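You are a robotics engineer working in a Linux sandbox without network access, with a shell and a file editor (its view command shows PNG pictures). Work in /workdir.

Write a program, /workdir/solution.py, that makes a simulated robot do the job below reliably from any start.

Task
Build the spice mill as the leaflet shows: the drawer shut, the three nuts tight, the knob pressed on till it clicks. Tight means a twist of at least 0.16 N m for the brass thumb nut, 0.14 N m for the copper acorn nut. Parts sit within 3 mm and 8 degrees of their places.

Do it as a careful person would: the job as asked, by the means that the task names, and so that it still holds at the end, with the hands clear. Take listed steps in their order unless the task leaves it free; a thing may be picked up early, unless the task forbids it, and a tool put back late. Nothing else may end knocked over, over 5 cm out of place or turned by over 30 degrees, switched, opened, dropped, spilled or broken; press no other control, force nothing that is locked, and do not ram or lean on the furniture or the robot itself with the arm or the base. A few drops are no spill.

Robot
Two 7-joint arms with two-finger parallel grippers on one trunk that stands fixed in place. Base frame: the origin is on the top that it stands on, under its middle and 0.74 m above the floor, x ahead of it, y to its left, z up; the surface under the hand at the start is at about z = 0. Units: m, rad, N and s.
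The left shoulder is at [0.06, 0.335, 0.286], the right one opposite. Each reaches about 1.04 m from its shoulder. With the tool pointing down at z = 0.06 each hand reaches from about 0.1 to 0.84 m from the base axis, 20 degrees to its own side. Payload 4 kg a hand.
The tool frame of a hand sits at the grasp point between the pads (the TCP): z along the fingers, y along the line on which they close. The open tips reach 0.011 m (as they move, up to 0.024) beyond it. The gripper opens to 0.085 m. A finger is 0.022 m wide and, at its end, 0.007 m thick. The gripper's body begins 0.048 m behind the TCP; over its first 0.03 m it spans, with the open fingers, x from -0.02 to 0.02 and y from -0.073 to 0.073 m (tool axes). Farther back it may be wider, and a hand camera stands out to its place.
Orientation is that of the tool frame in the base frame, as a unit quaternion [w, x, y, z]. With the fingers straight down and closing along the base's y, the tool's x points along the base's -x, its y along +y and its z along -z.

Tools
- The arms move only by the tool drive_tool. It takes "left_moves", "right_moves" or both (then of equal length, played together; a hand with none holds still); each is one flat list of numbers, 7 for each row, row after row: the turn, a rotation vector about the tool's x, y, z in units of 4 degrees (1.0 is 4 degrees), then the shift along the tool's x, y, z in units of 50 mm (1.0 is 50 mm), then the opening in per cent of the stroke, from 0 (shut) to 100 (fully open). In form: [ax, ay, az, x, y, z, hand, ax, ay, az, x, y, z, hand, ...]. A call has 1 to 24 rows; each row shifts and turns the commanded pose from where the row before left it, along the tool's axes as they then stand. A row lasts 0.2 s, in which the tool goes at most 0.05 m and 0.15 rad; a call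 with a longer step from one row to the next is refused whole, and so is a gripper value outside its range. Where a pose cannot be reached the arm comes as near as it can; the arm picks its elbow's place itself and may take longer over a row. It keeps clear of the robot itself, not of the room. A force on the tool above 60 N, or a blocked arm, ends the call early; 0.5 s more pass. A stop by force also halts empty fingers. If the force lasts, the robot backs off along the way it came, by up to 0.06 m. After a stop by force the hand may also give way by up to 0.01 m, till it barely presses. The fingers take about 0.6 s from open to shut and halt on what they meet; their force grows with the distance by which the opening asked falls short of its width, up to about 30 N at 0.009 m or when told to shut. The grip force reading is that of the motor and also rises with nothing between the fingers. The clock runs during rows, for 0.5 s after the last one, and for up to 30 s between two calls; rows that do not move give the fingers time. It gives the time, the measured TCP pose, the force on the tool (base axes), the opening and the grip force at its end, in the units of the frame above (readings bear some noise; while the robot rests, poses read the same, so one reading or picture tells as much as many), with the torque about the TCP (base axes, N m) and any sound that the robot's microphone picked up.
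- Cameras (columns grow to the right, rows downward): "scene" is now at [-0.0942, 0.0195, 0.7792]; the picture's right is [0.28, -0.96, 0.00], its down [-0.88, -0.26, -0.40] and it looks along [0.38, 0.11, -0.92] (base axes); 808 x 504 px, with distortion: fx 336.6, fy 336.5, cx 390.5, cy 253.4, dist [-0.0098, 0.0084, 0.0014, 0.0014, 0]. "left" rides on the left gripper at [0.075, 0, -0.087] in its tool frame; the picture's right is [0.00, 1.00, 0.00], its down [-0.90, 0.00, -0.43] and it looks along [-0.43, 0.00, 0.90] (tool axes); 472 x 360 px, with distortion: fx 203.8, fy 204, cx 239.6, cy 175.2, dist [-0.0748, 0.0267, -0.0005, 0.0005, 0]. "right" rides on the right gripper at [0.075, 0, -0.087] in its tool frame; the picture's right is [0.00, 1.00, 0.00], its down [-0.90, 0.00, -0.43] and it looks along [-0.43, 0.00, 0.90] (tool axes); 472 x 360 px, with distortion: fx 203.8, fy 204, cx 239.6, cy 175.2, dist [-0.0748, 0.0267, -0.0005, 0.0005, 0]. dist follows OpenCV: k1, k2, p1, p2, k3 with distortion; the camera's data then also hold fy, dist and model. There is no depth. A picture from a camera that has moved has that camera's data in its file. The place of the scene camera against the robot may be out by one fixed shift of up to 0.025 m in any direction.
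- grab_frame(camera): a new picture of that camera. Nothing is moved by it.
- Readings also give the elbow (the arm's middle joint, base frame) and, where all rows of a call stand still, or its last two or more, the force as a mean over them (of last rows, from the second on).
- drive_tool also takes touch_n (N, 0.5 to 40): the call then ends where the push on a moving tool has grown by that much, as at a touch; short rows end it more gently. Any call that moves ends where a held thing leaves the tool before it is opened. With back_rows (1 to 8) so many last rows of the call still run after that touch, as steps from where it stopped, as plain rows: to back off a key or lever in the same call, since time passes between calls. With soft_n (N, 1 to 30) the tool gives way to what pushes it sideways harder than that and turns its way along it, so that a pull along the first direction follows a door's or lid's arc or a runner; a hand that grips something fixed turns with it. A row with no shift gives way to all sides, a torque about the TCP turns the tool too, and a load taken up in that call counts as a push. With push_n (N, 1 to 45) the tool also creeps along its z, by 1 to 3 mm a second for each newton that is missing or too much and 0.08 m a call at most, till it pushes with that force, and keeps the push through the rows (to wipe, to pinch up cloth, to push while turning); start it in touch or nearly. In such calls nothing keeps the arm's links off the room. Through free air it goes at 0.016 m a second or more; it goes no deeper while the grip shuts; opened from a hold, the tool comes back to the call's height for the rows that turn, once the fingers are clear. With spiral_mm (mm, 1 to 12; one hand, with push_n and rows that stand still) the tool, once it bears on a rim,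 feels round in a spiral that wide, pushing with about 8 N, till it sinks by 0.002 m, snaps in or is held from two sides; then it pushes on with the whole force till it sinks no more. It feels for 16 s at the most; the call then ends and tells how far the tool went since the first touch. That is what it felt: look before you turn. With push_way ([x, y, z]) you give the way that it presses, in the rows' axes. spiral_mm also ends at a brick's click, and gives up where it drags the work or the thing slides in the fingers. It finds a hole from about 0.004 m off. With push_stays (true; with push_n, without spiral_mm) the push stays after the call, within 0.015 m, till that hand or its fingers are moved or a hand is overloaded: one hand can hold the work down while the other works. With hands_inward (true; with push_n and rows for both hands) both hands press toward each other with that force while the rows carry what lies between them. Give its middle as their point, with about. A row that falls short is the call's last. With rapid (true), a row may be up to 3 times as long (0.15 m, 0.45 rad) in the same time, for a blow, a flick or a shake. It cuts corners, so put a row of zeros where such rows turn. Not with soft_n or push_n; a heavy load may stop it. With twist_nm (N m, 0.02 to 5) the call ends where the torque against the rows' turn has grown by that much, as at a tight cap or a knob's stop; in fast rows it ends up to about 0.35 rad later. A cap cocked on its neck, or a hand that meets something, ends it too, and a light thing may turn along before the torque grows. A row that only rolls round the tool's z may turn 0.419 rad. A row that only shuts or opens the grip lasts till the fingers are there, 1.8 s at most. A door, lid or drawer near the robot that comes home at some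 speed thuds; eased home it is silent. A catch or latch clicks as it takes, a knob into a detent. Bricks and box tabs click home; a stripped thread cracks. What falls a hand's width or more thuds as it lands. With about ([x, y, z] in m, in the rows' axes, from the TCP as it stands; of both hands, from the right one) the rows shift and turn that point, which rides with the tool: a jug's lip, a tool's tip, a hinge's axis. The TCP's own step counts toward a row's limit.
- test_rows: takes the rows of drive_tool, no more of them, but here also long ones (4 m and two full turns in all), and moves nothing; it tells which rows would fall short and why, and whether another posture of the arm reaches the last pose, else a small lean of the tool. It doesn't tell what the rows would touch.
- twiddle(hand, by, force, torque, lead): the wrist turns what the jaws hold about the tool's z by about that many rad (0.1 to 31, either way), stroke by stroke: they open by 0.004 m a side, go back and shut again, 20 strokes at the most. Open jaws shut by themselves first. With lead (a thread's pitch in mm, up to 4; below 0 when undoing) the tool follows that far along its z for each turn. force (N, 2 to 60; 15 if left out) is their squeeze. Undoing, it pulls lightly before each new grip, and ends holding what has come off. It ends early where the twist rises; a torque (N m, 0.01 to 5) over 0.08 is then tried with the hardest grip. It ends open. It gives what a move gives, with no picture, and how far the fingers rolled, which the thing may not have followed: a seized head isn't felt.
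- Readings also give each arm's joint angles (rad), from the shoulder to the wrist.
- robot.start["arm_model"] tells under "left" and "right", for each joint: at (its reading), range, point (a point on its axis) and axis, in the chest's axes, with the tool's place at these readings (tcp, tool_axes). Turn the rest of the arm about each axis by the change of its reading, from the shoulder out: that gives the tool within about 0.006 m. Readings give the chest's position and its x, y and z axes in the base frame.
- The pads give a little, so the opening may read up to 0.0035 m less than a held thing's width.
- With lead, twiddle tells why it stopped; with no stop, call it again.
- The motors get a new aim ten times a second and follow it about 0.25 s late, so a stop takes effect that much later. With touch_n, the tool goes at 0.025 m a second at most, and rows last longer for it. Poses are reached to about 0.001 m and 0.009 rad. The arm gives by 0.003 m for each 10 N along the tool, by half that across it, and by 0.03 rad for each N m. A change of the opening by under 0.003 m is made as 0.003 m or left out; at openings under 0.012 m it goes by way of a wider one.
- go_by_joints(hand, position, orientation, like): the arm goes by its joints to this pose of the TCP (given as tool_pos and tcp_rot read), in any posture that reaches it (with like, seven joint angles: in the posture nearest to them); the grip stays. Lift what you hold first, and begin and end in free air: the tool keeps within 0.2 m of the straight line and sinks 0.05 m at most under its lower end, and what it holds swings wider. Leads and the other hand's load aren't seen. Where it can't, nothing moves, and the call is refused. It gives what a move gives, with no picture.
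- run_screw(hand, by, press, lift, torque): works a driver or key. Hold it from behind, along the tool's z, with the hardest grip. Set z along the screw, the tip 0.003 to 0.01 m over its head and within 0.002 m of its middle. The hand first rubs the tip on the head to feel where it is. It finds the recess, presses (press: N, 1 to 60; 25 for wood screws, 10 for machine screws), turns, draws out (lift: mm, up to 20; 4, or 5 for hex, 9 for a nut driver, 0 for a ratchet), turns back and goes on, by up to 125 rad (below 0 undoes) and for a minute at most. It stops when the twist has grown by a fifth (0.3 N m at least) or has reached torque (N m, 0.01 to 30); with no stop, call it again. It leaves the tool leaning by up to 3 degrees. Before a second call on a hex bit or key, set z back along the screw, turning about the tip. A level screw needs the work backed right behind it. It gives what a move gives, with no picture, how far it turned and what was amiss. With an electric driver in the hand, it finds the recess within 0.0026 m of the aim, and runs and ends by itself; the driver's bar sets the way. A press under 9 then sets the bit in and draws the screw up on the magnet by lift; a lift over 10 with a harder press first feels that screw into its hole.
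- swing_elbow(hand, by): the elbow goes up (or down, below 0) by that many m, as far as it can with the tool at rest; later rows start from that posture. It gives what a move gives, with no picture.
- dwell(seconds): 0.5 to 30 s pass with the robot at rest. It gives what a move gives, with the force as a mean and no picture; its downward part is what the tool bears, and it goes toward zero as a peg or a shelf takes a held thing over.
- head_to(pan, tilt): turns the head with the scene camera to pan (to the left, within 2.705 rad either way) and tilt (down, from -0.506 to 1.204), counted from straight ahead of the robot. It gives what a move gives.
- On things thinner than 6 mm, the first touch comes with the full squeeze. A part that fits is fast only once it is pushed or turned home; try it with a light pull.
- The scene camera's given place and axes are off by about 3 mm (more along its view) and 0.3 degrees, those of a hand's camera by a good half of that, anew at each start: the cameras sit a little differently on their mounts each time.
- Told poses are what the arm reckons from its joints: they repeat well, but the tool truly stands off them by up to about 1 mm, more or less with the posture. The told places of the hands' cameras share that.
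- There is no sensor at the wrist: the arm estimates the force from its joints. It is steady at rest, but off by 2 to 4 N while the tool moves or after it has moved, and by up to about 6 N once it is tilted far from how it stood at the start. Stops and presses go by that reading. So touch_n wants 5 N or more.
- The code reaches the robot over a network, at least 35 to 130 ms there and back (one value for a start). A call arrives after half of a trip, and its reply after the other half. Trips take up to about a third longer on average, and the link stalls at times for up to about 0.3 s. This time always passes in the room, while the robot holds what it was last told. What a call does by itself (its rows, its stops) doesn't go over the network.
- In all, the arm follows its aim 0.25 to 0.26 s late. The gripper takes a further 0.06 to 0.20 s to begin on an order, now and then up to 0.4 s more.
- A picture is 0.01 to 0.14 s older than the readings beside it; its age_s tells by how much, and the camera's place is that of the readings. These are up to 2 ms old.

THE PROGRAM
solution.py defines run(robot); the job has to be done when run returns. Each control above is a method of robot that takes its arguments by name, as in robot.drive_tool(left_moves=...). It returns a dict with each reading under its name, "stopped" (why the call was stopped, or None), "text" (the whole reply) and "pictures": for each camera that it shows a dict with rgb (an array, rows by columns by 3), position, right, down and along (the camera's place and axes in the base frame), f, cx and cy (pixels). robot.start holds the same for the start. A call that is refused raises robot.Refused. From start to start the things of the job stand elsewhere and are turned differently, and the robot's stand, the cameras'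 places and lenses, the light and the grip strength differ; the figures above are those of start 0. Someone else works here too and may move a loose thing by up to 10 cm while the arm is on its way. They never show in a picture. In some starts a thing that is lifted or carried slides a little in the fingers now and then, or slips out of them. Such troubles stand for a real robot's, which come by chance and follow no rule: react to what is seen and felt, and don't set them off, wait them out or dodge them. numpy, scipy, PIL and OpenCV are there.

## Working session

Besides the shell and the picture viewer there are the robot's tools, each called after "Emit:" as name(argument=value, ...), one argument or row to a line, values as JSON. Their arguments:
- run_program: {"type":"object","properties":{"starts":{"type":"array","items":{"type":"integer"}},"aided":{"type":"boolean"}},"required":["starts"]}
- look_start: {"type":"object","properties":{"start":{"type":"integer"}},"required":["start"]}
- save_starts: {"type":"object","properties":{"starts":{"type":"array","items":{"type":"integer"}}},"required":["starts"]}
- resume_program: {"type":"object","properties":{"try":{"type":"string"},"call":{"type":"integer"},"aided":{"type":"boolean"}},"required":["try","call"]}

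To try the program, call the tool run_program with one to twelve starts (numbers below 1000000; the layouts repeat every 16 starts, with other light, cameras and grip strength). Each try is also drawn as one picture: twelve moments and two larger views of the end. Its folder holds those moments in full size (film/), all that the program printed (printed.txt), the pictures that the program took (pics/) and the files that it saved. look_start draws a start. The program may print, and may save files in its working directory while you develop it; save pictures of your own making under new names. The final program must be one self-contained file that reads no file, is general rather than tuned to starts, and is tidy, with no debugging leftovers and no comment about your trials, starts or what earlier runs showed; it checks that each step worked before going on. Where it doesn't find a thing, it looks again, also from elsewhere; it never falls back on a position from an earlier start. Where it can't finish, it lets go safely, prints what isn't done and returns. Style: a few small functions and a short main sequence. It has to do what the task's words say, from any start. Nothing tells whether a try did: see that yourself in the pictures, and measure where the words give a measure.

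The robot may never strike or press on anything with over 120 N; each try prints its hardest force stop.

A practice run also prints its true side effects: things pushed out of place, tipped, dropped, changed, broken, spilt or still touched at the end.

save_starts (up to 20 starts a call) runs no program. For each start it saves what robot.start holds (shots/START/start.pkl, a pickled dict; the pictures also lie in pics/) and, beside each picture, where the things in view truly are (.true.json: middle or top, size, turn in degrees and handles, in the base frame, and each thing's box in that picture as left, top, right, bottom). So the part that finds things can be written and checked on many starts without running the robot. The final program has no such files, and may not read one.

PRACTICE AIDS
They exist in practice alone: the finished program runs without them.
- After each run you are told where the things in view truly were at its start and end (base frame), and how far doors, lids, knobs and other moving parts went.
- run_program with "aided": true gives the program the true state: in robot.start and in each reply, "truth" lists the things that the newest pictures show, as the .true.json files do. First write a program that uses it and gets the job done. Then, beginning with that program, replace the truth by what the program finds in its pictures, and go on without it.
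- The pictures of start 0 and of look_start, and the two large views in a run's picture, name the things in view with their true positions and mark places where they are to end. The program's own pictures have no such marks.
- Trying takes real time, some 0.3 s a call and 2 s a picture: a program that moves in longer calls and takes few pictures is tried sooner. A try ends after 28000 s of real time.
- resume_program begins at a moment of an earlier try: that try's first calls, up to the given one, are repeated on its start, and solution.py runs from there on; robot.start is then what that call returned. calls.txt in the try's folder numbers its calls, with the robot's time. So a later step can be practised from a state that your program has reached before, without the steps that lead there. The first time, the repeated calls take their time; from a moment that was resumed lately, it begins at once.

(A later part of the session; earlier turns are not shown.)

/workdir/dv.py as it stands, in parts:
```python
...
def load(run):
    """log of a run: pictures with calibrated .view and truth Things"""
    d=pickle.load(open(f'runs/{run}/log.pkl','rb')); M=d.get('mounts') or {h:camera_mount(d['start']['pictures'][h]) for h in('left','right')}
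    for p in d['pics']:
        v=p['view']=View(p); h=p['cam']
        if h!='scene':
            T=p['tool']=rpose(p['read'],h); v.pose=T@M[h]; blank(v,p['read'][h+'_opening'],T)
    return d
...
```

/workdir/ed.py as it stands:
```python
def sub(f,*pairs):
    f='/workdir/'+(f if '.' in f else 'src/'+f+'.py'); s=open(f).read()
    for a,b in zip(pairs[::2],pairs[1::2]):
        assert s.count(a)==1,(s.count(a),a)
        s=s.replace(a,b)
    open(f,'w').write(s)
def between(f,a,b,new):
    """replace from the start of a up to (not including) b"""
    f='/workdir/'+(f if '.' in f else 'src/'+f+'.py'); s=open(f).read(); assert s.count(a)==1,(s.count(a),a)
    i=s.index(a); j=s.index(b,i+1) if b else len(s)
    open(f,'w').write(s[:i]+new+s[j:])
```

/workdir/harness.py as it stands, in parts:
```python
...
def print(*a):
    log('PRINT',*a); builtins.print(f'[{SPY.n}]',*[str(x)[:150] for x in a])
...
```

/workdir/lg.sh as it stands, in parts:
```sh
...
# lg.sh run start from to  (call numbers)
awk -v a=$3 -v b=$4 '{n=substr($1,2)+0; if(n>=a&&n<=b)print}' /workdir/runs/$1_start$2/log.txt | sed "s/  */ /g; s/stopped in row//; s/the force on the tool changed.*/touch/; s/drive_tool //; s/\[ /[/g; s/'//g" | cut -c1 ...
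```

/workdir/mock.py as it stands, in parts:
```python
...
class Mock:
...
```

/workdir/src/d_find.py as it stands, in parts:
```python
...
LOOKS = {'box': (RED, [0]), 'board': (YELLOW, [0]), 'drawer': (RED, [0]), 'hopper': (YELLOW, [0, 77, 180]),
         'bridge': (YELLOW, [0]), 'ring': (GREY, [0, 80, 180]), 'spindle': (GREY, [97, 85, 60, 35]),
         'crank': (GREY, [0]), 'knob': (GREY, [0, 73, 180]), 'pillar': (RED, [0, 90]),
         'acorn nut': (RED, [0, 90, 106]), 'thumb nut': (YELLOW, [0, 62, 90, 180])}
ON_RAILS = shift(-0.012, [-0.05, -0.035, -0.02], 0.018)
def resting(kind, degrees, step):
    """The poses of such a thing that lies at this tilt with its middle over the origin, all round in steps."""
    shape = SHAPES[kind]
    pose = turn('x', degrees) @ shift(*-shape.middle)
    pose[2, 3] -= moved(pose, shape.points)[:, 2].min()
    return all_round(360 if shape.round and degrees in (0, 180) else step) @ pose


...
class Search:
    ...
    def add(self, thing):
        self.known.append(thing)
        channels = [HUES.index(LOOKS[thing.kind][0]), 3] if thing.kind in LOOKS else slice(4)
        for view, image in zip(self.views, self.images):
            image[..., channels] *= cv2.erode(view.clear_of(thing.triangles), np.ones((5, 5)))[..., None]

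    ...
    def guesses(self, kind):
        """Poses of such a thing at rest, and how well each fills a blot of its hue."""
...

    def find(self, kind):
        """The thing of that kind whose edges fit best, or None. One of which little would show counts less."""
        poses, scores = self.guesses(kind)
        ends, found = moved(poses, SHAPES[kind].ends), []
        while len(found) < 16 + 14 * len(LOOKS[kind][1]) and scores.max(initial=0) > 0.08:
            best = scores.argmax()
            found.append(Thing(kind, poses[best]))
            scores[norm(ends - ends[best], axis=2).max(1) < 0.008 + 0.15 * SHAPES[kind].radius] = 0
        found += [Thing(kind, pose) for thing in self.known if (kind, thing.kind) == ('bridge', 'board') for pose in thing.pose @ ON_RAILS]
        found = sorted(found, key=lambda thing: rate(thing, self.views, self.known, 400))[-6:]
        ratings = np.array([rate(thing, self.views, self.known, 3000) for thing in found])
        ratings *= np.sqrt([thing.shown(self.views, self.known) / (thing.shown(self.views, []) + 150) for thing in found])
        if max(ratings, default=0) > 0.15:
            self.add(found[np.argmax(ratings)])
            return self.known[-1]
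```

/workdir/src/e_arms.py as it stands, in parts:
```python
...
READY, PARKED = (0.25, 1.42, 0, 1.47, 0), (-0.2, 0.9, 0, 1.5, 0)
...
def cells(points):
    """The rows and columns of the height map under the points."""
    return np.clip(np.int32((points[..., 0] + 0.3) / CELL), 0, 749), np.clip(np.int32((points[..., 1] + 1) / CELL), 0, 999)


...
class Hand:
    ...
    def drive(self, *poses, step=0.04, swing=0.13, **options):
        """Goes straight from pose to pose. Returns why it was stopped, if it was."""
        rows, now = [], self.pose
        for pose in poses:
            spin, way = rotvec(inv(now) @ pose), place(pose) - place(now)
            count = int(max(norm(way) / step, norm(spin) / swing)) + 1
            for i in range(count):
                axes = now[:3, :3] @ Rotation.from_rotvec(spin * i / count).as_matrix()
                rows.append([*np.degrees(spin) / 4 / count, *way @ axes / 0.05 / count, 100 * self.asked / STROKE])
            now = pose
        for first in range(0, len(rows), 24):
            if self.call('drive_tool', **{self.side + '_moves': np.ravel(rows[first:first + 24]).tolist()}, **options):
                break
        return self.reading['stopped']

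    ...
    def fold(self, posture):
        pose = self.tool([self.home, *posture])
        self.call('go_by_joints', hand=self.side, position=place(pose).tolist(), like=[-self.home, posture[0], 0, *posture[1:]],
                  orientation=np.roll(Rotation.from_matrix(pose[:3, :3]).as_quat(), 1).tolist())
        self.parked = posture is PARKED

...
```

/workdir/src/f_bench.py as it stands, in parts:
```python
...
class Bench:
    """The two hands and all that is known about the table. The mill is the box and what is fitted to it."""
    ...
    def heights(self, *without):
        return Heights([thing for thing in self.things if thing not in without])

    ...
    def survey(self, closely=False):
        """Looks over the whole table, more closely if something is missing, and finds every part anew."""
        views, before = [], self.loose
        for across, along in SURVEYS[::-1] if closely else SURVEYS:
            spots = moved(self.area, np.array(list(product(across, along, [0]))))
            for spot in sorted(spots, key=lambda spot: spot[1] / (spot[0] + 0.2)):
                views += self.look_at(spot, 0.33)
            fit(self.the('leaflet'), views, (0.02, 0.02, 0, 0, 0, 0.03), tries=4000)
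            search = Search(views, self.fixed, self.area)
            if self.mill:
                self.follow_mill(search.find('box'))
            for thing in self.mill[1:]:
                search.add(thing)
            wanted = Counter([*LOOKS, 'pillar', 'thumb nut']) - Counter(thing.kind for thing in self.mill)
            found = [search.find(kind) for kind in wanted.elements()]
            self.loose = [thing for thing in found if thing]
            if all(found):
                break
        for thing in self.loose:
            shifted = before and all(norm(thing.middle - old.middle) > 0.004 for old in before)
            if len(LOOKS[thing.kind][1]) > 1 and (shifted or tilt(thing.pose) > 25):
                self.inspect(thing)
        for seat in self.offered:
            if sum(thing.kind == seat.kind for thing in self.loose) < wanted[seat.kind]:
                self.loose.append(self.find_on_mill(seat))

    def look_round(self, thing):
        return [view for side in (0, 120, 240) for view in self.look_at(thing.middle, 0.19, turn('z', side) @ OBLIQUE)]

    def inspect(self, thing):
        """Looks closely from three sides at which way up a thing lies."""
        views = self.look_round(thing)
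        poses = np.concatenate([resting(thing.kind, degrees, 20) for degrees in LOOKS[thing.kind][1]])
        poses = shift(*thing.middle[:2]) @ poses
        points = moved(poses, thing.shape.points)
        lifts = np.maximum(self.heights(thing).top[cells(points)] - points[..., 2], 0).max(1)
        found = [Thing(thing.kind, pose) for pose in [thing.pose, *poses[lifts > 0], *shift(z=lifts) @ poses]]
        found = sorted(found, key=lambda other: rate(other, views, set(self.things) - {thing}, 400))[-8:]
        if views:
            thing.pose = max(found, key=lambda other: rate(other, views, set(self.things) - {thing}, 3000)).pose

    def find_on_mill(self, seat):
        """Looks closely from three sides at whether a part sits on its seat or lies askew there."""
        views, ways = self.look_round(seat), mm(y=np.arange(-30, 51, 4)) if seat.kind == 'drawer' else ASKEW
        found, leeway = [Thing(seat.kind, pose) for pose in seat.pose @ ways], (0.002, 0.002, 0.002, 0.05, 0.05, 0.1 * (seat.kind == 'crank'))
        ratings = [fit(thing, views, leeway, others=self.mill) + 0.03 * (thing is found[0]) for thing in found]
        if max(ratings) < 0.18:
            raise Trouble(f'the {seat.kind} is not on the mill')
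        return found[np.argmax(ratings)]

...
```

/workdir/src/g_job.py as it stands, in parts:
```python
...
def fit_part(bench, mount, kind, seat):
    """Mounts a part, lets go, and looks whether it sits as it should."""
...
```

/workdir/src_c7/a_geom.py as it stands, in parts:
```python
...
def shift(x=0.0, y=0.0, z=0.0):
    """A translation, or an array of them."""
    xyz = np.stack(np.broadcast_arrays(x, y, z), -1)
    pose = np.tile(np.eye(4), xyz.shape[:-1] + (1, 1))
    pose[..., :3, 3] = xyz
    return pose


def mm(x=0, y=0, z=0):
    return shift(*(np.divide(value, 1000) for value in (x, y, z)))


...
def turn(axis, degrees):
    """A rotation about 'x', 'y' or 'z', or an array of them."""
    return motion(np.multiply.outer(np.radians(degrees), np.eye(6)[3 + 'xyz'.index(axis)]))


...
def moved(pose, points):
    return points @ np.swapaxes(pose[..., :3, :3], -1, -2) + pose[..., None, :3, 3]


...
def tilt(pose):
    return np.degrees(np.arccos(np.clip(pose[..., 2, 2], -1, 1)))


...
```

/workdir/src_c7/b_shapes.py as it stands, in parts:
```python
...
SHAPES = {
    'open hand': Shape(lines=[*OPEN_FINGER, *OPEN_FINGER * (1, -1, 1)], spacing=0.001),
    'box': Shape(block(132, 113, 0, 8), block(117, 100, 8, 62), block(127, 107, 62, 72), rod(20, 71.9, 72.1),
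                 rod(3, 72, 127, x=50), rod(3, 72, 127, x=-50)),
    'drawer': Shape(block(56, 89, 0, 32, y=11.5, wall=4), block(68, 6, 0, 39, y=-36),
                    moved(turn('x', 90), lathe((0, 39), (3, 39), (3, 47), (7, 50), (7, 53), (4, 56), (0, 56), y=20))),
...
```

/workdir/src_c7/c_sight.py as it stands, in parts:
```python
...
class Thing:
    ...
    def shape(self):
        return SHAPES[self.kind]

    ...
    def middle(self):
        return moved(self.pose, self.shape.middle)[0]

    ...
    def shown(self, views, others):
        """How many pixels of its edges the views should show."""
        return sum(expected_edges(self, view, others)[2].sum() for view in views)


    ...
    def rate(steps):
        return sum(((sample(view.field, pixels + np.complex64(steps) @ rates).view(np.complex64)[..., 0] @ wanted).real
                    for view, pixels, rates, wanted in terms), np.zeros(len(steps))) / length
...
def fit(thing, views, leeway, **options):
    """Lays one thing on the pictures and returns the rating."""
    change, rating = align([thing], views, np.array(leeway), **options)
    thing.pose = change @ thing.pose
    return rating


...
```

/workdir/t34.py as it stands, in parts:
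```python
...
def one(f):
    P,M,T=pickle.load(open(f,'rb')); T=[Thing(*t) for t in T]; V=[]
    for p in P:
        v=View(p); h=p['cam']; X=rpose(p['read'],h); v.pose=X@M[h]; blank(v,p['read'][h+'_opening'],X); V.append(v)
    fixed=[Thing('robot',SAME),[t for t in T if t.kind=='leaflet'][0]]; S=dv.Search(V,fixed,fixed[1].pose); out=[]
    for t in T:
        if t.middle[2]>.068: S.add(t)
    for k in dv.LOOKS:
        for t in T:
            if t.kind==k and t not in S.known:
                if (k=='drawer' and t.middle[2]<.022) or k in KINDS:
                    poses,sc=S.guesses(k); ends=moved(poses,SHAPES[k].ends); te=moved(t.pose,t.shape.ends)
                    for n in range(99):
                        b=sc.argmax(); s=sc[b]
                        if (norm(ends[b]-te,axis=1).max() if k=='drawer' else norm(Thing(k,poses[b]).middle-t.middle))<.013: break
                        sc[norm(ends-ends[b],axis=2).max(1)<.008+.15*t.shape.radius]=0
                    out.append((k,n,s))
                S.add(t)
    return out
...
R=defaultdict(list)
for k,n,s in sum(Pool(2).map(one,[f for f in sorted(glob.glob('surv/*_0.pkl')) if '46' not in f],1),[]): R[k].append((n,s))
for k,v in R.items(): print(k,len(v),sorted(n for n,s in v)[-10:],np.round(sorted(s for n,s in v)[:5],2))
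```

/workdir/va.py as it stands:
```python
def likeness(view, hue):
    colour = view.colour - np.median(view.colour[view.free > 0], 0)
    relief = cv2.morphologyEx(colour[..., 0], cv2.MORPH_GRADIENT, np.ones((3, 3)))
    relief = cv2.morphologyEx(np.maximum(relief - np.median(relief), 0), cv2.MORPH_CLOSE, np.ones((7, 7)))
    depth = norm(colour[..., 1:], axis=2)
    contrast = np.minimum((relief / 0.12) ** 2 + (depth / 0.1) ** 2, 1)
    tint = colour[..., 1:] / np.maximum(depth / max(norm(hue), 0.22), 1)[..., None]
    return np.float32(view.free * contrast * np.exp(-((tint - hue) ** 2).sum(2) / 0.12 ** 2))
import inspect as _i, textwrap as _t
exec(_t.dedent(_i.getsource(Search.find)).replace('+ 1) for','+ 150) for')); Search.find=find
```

```bash
cd /workdir && sed -i "s#surv/\*_0.pkl#surv/*.pkl#; s#if '46' not in f#if '46_0' not in f#; s#sc\[norm(ends-ends\[b\],axis=2).max(1)<.008+.15\*t.shape.radius\]=0#ap=norm(ends-ends[b],axis=2).max(1); sc*=np.select([ap<.008+.15*t.shape.radius,ap<.02+2*t.shape.radius],[0,dv.__dict__.get('FADE',1)],1)#" t34.py && echo "FADE=0.95; HUES = GREY, RED, YELLOW = (0, 0), (0.19, 0.07), (0.13, 0.26); LOOKS={k:((0.19,0.07) if h==(0.17,0.07) else h,t) for k,(h,t) in LOOKS.items()}" > va.py && for v in /dev/null va.py; do python t34.py $v hopper ring crank knob pillar "acorn nut" "thumb nut" spindle; done
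```

```text
drawer 47 [2, 3, 3, 3, 3, 5, 7, 9, 40, 56] [0.36 0.38 0.38 0.39 0.4 ]
hopper 56 [0, 0, 0, 0, 0, 0, 0, 0, 1, 2] [0.39 0.44 0.45 0.46 0.46]
ring 54 [1, 4, 4, 5, 5, 5, 5, 6, 6, 9] [0.39 0.39 0.4  0.4  0.4 ]
spindle 51 [3, 3, 3, 3, 3, 4, 5, 6, 28, 36] [0.31 0.31 0.32 0.32 0.34]
crank 64 [0, 0, 0, 0, 1, 2, 3, 4, 6, 6] [0.27 0.27 0.28 0.29 0.29]
knob 67 [0, 0, 0, 0, 0, 0, 0, 0, 2, 25] [0.35 0.36 0.39 0.4  0.4 ]
pillar 115 [1, 1, 2, 3, 3, 4, 5, 53, 56, 83] [0.17 0.18 0.2  0.23 0.23]
acorn nut 65 [0, 0, 0, 0, 0, 0, 0, 0, 0, 0] [0.34 0.34 0.34 0.34 0.35]
thumb nut 123 [4, 5, 6, 7, 7, 8, 9, 15, 17, 18] [0.26 0.26 0.26 0.26 0.3 ]
drawer 47 [4, 4, 5, 7, 7, 8, 10, 98, 98, 98] [0.09 0.09 0.1  0.32 0.33]
hopper 56 [0, 0, 0, 0, 0, 0, 0, 0, 1, 2] [0.37 0.4  0.44 0.46 0.46]
ring 54 [1, 1, 1, 2, 2, 2, 2, 2, 3, 3] [0.39 0.39 0.39 0.4  0.4 ]
spindle 51 [2, 3, 3, 3, 4, 4, 5, 6, 7, 9] [0.3  0.31 0.32 0.32 0.33]
crank 64 [0, 0, 0, 0, 1, 2, 2, 2, 3, 3] [0.26 0.27 0.28 0.29 0.29]
knob 67 [0, 0, 0, 0, 0, 0, 0, 0, 1, 3] [0.35 0.36 0.39 0.4  0.4 ]
pillar 115 [1, 1, 2, 2, 2, 2, 4, 6, 14, 18] [0.17 0.19 0.19 0.22 0.24]
acorn nut 65 [0, 0, 0, 0, 0, 0, 0, 0, 0, 0] [0.35 0.35 0.35 0.35 0.36]
thumb nut 123 [2, 2, 2, 3, 3, 3, 3, 6, 6, 7] [0.26 0.26 0.26 0.26 0.3 ]
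```

```bash
cd /workdir && python - <<'EOF'
from ed import *
between('d_find','    def find(self, kind):',None,'''    def candidates(self, kind):
        """The best guesses, with fewer of those that lie close together."""
        (poses, scores), shape = self.guesses(kind), SHAPES[kind]
        ends = moved(poses, shape.ends)
        for _ in range(16 + 12 * len(LOOKS[kind][1])):
            if scores.max(initial=0) > 0.08:
                yield Thing(kind, poses[scores.argmax()])
                apart = norm(ends - ends[scores.argmax()], axis=2).max(1)
                scores *= np.select([apart < 0.008 + 0.1 * shape.radius, apart < 0.02 + 2 * shape.radius], [0, 0.95], 1)
        yield from (Thing(kind, pose) for thing in self.known if (kind, thing.kind) == ('bridge', 'board') for pose in thing.pose @ ON_RAILS)

    def find(self, kind):
        """The thing of that kind whose edges fit best, or None. One of which little would show counts less."""
        found = sorted(self.candidates(kind), key=lambda thing: rate(thing, self.views, self.known, 400))[-6:]
        found += [Thing(kind, best.pose @ shift(*2 * best.shape.points.mean(0)[:2]) @ turn('z', 180)) for best in found[-1:]]
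        ratings = np.array([rate(thing, self.views, self.known, 3000) for thing in found])
        ratings *= np.sqrt([thing.shown(self.views, self.known) / (thing.shown(self.views, []) + 150) for thing in found])
        if max(ratings, default=0) > 0.15:
            self.add(found[np.argmax(ratings)])
            return self.known[-1]


''')
sub('f_bench',"""            shifted = before and all(norm(thing.middle - old.middle) > 0.004 for old in before)
            if len(LOOKS[thing.kind][1]) > 1 and (shifted or tilt(thing.pose) > 25):
                self.inspect(thing)
""","""            as_before = not before or any(norm(thing.middle - old.middle) < 0.004 and tilt(old.pose) < 3 for old in before)
            if thing.kind not in ('box', 'board') and (tilt(thing.pose) > 25 or not as_before):
                self.inspect(thing)
""")
between('f_bench','    def inspect(','    def find_on_mill(','''    def inspect(self, thing):
        """Looks closely from three sides at which way up a thing lies, and whether it leans on something."""
        views, others = self.look_round(thing), set(self.things) - {thing}
        poses = np.concatenate([resting(thing.kind, degrees, 20) for degrees in LOOKS[thing.kind][1]])
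        poses = shift(*thing.middle[:2]) @ poses
        points = moved(poses, thing.shape.points)
        lifts = np.maximum(self.heights(thing).top[cells(points)] - points[..., 2], 0).max(1)
        found = [Thing(thing.kind, pose) for pose in [thing.pose, *poses[lifts > 0], *shift(z=lifts) @ poses]]
        found = sorted(found, key=lambda guess: rate(guess, views, others, 400))[-8:]
        ratings = [rate(guess, views, others, 3000) for guess in found]
        if lifts.any():
            found.append(Thing(thing.kind, found[np.argmax(ratings)].pose))
            ratings.append(fit(found[-1], views, (0.003, 0.003, 0.004, 0.15, 0.15, 0.03), others=others, tries=8000) - 0.04)
        if views:
            thing.pose = found[np.argmax(ratings)].pose

''')
EOF
cat > t36.py <<'EOF'
from dv import *
from mock import Mock
import mock
d=load('033_start40'); P=d['pics']
th=[Thing(k,q) for k,q,_ in P[-1]['things']]; b=[t for t in th if t.kind=='bridge'][0]
exec(open('src/c_sight.py').read()); b=Thing(b.kind,b.pose); th=[Thing(t.kind,t.pose) for t in th if t.kind!='bridge']
V=sorted([p['view'] for p in P[138:]],key=lambda v:-b.shown([v],th))[:3]
print(fit(b,V,(0.008, 0.008, 0.0005,0,0,.12),others=th)); print(fit(b,V,(0.003, 0.003, 0.004, 0.15, 0.15, 0.03),others=th,tries=8000),b.middle,tilt(b.pose))
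R=mock.R=Mock(8); B=Bench(R); import dv
for k,q,m in P[-1]['things'][1:]: (B.mill if m else B.fixed if k=='leaflet' else B.loose).append(dv.Thing(k,b.pose if k=='bridge' else q))
for h in B.hands: h.fold(PARKED)
fit_part(B,put_on,'bridge',mm(z=113))
EOF
python t36.py; (python t31.py > r2.txt 2>&1 &)
```

```text
0.32267774396280274
0.36953667538776536 [ 0.3087 -0.0424  0.01  ] 6.711824428934475
brid:r5/7° 
```

```bash
cd /workdir && sed -i 's/tries=8000) - 0.04)/tries=8000) - 0.025)/' src/f_bench.py; for f in $(ls -v runs/02[5-8]*/log.txt runs/03[23]*/log.txt); do awk -v f=$(echo $f | cut -c6-16) '/ pick .* cost /{p=$0} /PRINT.*slipped/{print f, p; print "      ", l} {l=$0}' $f; done | sed 's/  */ /g; s/cost [0-9.]* //; s/stopped in//; s/drive_tool//' | cut -c1-120; grep -h "no longer where" runs/02[8]*/log.txt runs/03[23]*/log.txt | sed 's/.*: the//' | sort | uniq -c
```

```text
025_start2/ [206 340s p29] pick ring right tilt 30 w 0.0485 [0.2011 0.2635 0.0569]
 [207 341s p29]  right {} [0.2014, 0.2639, 0.081] [0.1, -1.6, 0.9] 0.03  row 1 (right hand): the held thing left the too
025_start2/ [264 440s p39] pick ring left tilt 30 w 0.05 [0.2077 0.2524 0.0579]
 [294 491s p43]  left {} [0.2212, 0.4413, 0.061] [-0.9, -0.4, -1.4] 0.0548  row 3 (left hand): the held thing left the t
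025_start2/ [461 747s p69] pick thumb nut right tilt 0 w 0.0227 [ 0.2723 -0.0048 0.0505]
 [463 749s p69]  right {} [0.2771, -0.0033, 0.0816] [0.1, 0.9, -0.8] 0.0  row 1 (right hand): the held thing left the to
025_start4/ [73 155s p11] pick spindle right tilt 36 w 0.0095 [0.3125 0.0155 0.0743]
 [100 184s p15]  right {} [0.3832, 0.0238, 0.0478] [-0.6, -0.3, -0.1] 0.0  row 3 (right hand): the held thing left the t
025_start4/ [229 384s p35] pick box right tilt 0 w 0.0333 [0.2062 0.0163 0.1024]
 [231 387s p35]  right {} [0.2797, 0.0073, 0.1018] [-1.5, -0.9, -0.3] 0.0  row 7 (right hand): the held thing left the t
025_start4/ [768 1300s p114] pick bridge left tilt 15 w 0.0204 [ 0.361 -0.2076 0.0614]
 [800 1351s p118]  right {} [0.3006, 0.1621, 0.0497] [0.5, -0.3, -0.1] 0.0  row 3 (right hand): the held thing left the 
025_start5/ [273 457s p39] pick ring right tilt 30 w 0.0499 [0.5199 0.2944 0.0566]
 [275 460s p39]  right {} [0.4906, 0.2274, 0.1255] [-0.5, -0.4, 0.1] 0.0  row 7 (right hand): the held thing left the to
025_start5/ [339 574s p49] pick ring right tilt 30 w 0.0483 [0.4789 0.2263 0.0564]
 [341 576s p49]  right {} [0.4828, 0.159, 0.1291] [-2.0, -0.3, -0.3] 0.0  row 9 (right hand): the held thing left the to
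025_start9/ [149 261s p21] pick spindle right tilt 23 w 0.0099 [ 0.5416 -0.3714 0.0512]
 [225 396s p34]  right {} [0.2708, 0.1544, 0.0452] [-0.3, 0.2, -1.1] 0.0  row 3 (right hand): the held thing left the to
025_start9/ [609 1324s p85] pick acorn nut right tilt 0 w 0.0209 [0.3973 0.0513 0.0473]
 [611 1327s p85] heard: thud
025_start15 [132 286s p24] pick crank left tilt 0 w 0.018 [0.4205 0.0617 0.0474]
 [134 288s p24]  left {} [0.4635, 0.0906, 0.047] [-0.7, 1.3, 0.9] 0.0  row 4 (left hand): the held thing left the tool; 
026_start24 [424 778s p61] pick pillar left tilt 0 w 0.0168 [0.359 0.5658 0.0614]
 [426 783s p61]  left {} [0.4162, 0.354, 0.1042] [-0.2, 2.9, -1.3] 0.0  row 14 (left hand): the held thing left the tool
028_start20 [159 251s p23] pick drawer right tilt 0 w 0.056 [0.3593 0.2674 0.0527]
 [161 254s p23]  right {} [0.3489, 0.1929, 0.0686] [1.9, 2.7, -0.8] 0.0  row 7 (right hand): the held thing left the too
028_start32 [568 1145s p90] pick pillar left tilt 0 w 0.0161 [0.4025 0.309 0.0617]
 [570 1150s p90] heard: thud
028_start40 [787 1337s p86] pick pillar right tilt 0 w 0.0167 [0.4219 0.235 0.0612]
 [789 1340s p86]  right {} [0.4199, 0.0827, 0.122] [1.9, 1.4, -0.8] 0.0  row 10 (right hand): the held thing left the to
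028_start40 [868 1499s p99] pick pillar right tilt 60 w 0.0157 [0.4263 0.1021 0.05 ]
 [870 1504s p99]  right {} [0.4169, 0.0093, 0.1093] [2.9, 2.1, -3.3] 0.0  row 16 (right hand): the held thing left the t
028_start43 [68 147s p11] pick drawer right tilt 0 w 0.056 [ 0.2727 -0.0962 0.0523]
 [120 232s p18]  right {} [0.6621, -0.0857, 0.0444] [-1.5, 0.7, -0.2] 0.0  row 3 (right hand): the held thing left the t
028_start43 [213 420s p32] pick ring right tilt 15 w 0.0496 [0.1574 0.0963 0.0541]
 [215 422s p32]  right {} [0.1611, 0.0974, 0.0674] [0.2, -0.5, 0.6] 0.0076  row 1 (right hand): the held thing left the 
032_start37 [244 453s p35] pick ring left tilt 30 w 0.0483 F 42.7 [0.5259 0.2979 0.0575]
 [246 456s p35]  left {} [0.4944, 0.2143, 0.1156] [-0.4, 1.9, -1.1] 0.0  row 9 (left hand): the held thing left the tool
032_start37 [714 1366s p92] pick thumb nut right tilt 0 w 0.0229 F 43.2 [0.2881 0.0835 0.0503]
 [715 1367s p92] heard: thud
032_start44 [142 252s p22] pick box left tilt 0 w 0.0337 F 28.0 [0.4198 0.2779 0.1029]
 [144 255s p22]  left {} [0.421, 0.2329, 0.1032] [1.0, 0.5, -2.6] 0.0041  row 8 (left hand): the held thing left the too
032_start51 [189 322s p29] pick box right tilt 0 w 0.0331 F 23.7 [0.4298 0.0699 0.1019]
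 [194 327s p30]  right {} [0.3006, 0.0362, 0.0961] [-2.5, -2.6, -0.5] 0.0  row 1 (right hand): the held thing left the t
032_start51 [543 922s p77] pick bridge right tilt 0 w 0.0203 F 23.3 [ 0.3702 -0.3724 0.0412]
 [545 925s p77]  right {} [0.3941, -0.318, 0.0783] [-3.7, -1.7, 0.3] 0.0  row 6 (right hand): the held thing left the to
032_start51 [543 922s p77] pick bridge right tilt 0 w 0.0203 F 23.3 [ 0.3702 -0.3724 0.0412]
 [604 1037s p87] pick bridge 0.39 moved [0.2 0.4 0. ] 0.0 err [-0.3 0.4 -0.3] yaw -0.3 tilt 0.0/180
033_start43 [306 471s p31] pick drawer left tilt 0 w 0.056 F 38.1 [0.4859 0.0023 0.052 ]
 [307 472s p31]  left {} [0.4856, 0.0021, 0.1209] [1.1, 0.3, 1.0] 0.0404  row 2 (left hand): the held thing left the too
      2  acorn nut is no longer where it was
      1  crank is no longer where it was
      5  drawer is no longer where it was
      1  hopper is no longer where it was
      1  mill is no longer where it was
      2  ring is no longer where it was
      1  spindle is no longer where it was
      2  thumb nut is no longer where it was
```

```bash
cd /workdir && cat r2.txt | tail -40; pgrep -af t31; cat build.sh; wc -l src/*.py
```

```text
#!/bin/sh
# build.sh            -> final program ; build.sh x.py -> with the harness and x.py
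cd /workdir
if [ -z "$1" ]; then cat src/*.py > solution.py; else cat src/*.py harness.py "$@" > solution.py; fi
wc -l solution.py
  104 src/a_geom.py
  125 src/b_shapes.py
  131 src/c_sight.py
  122 src/d_find.py
  278 src/e_arms.py
  317 src/f_bench.py
  477 src/g_job.py
 1554 total
```

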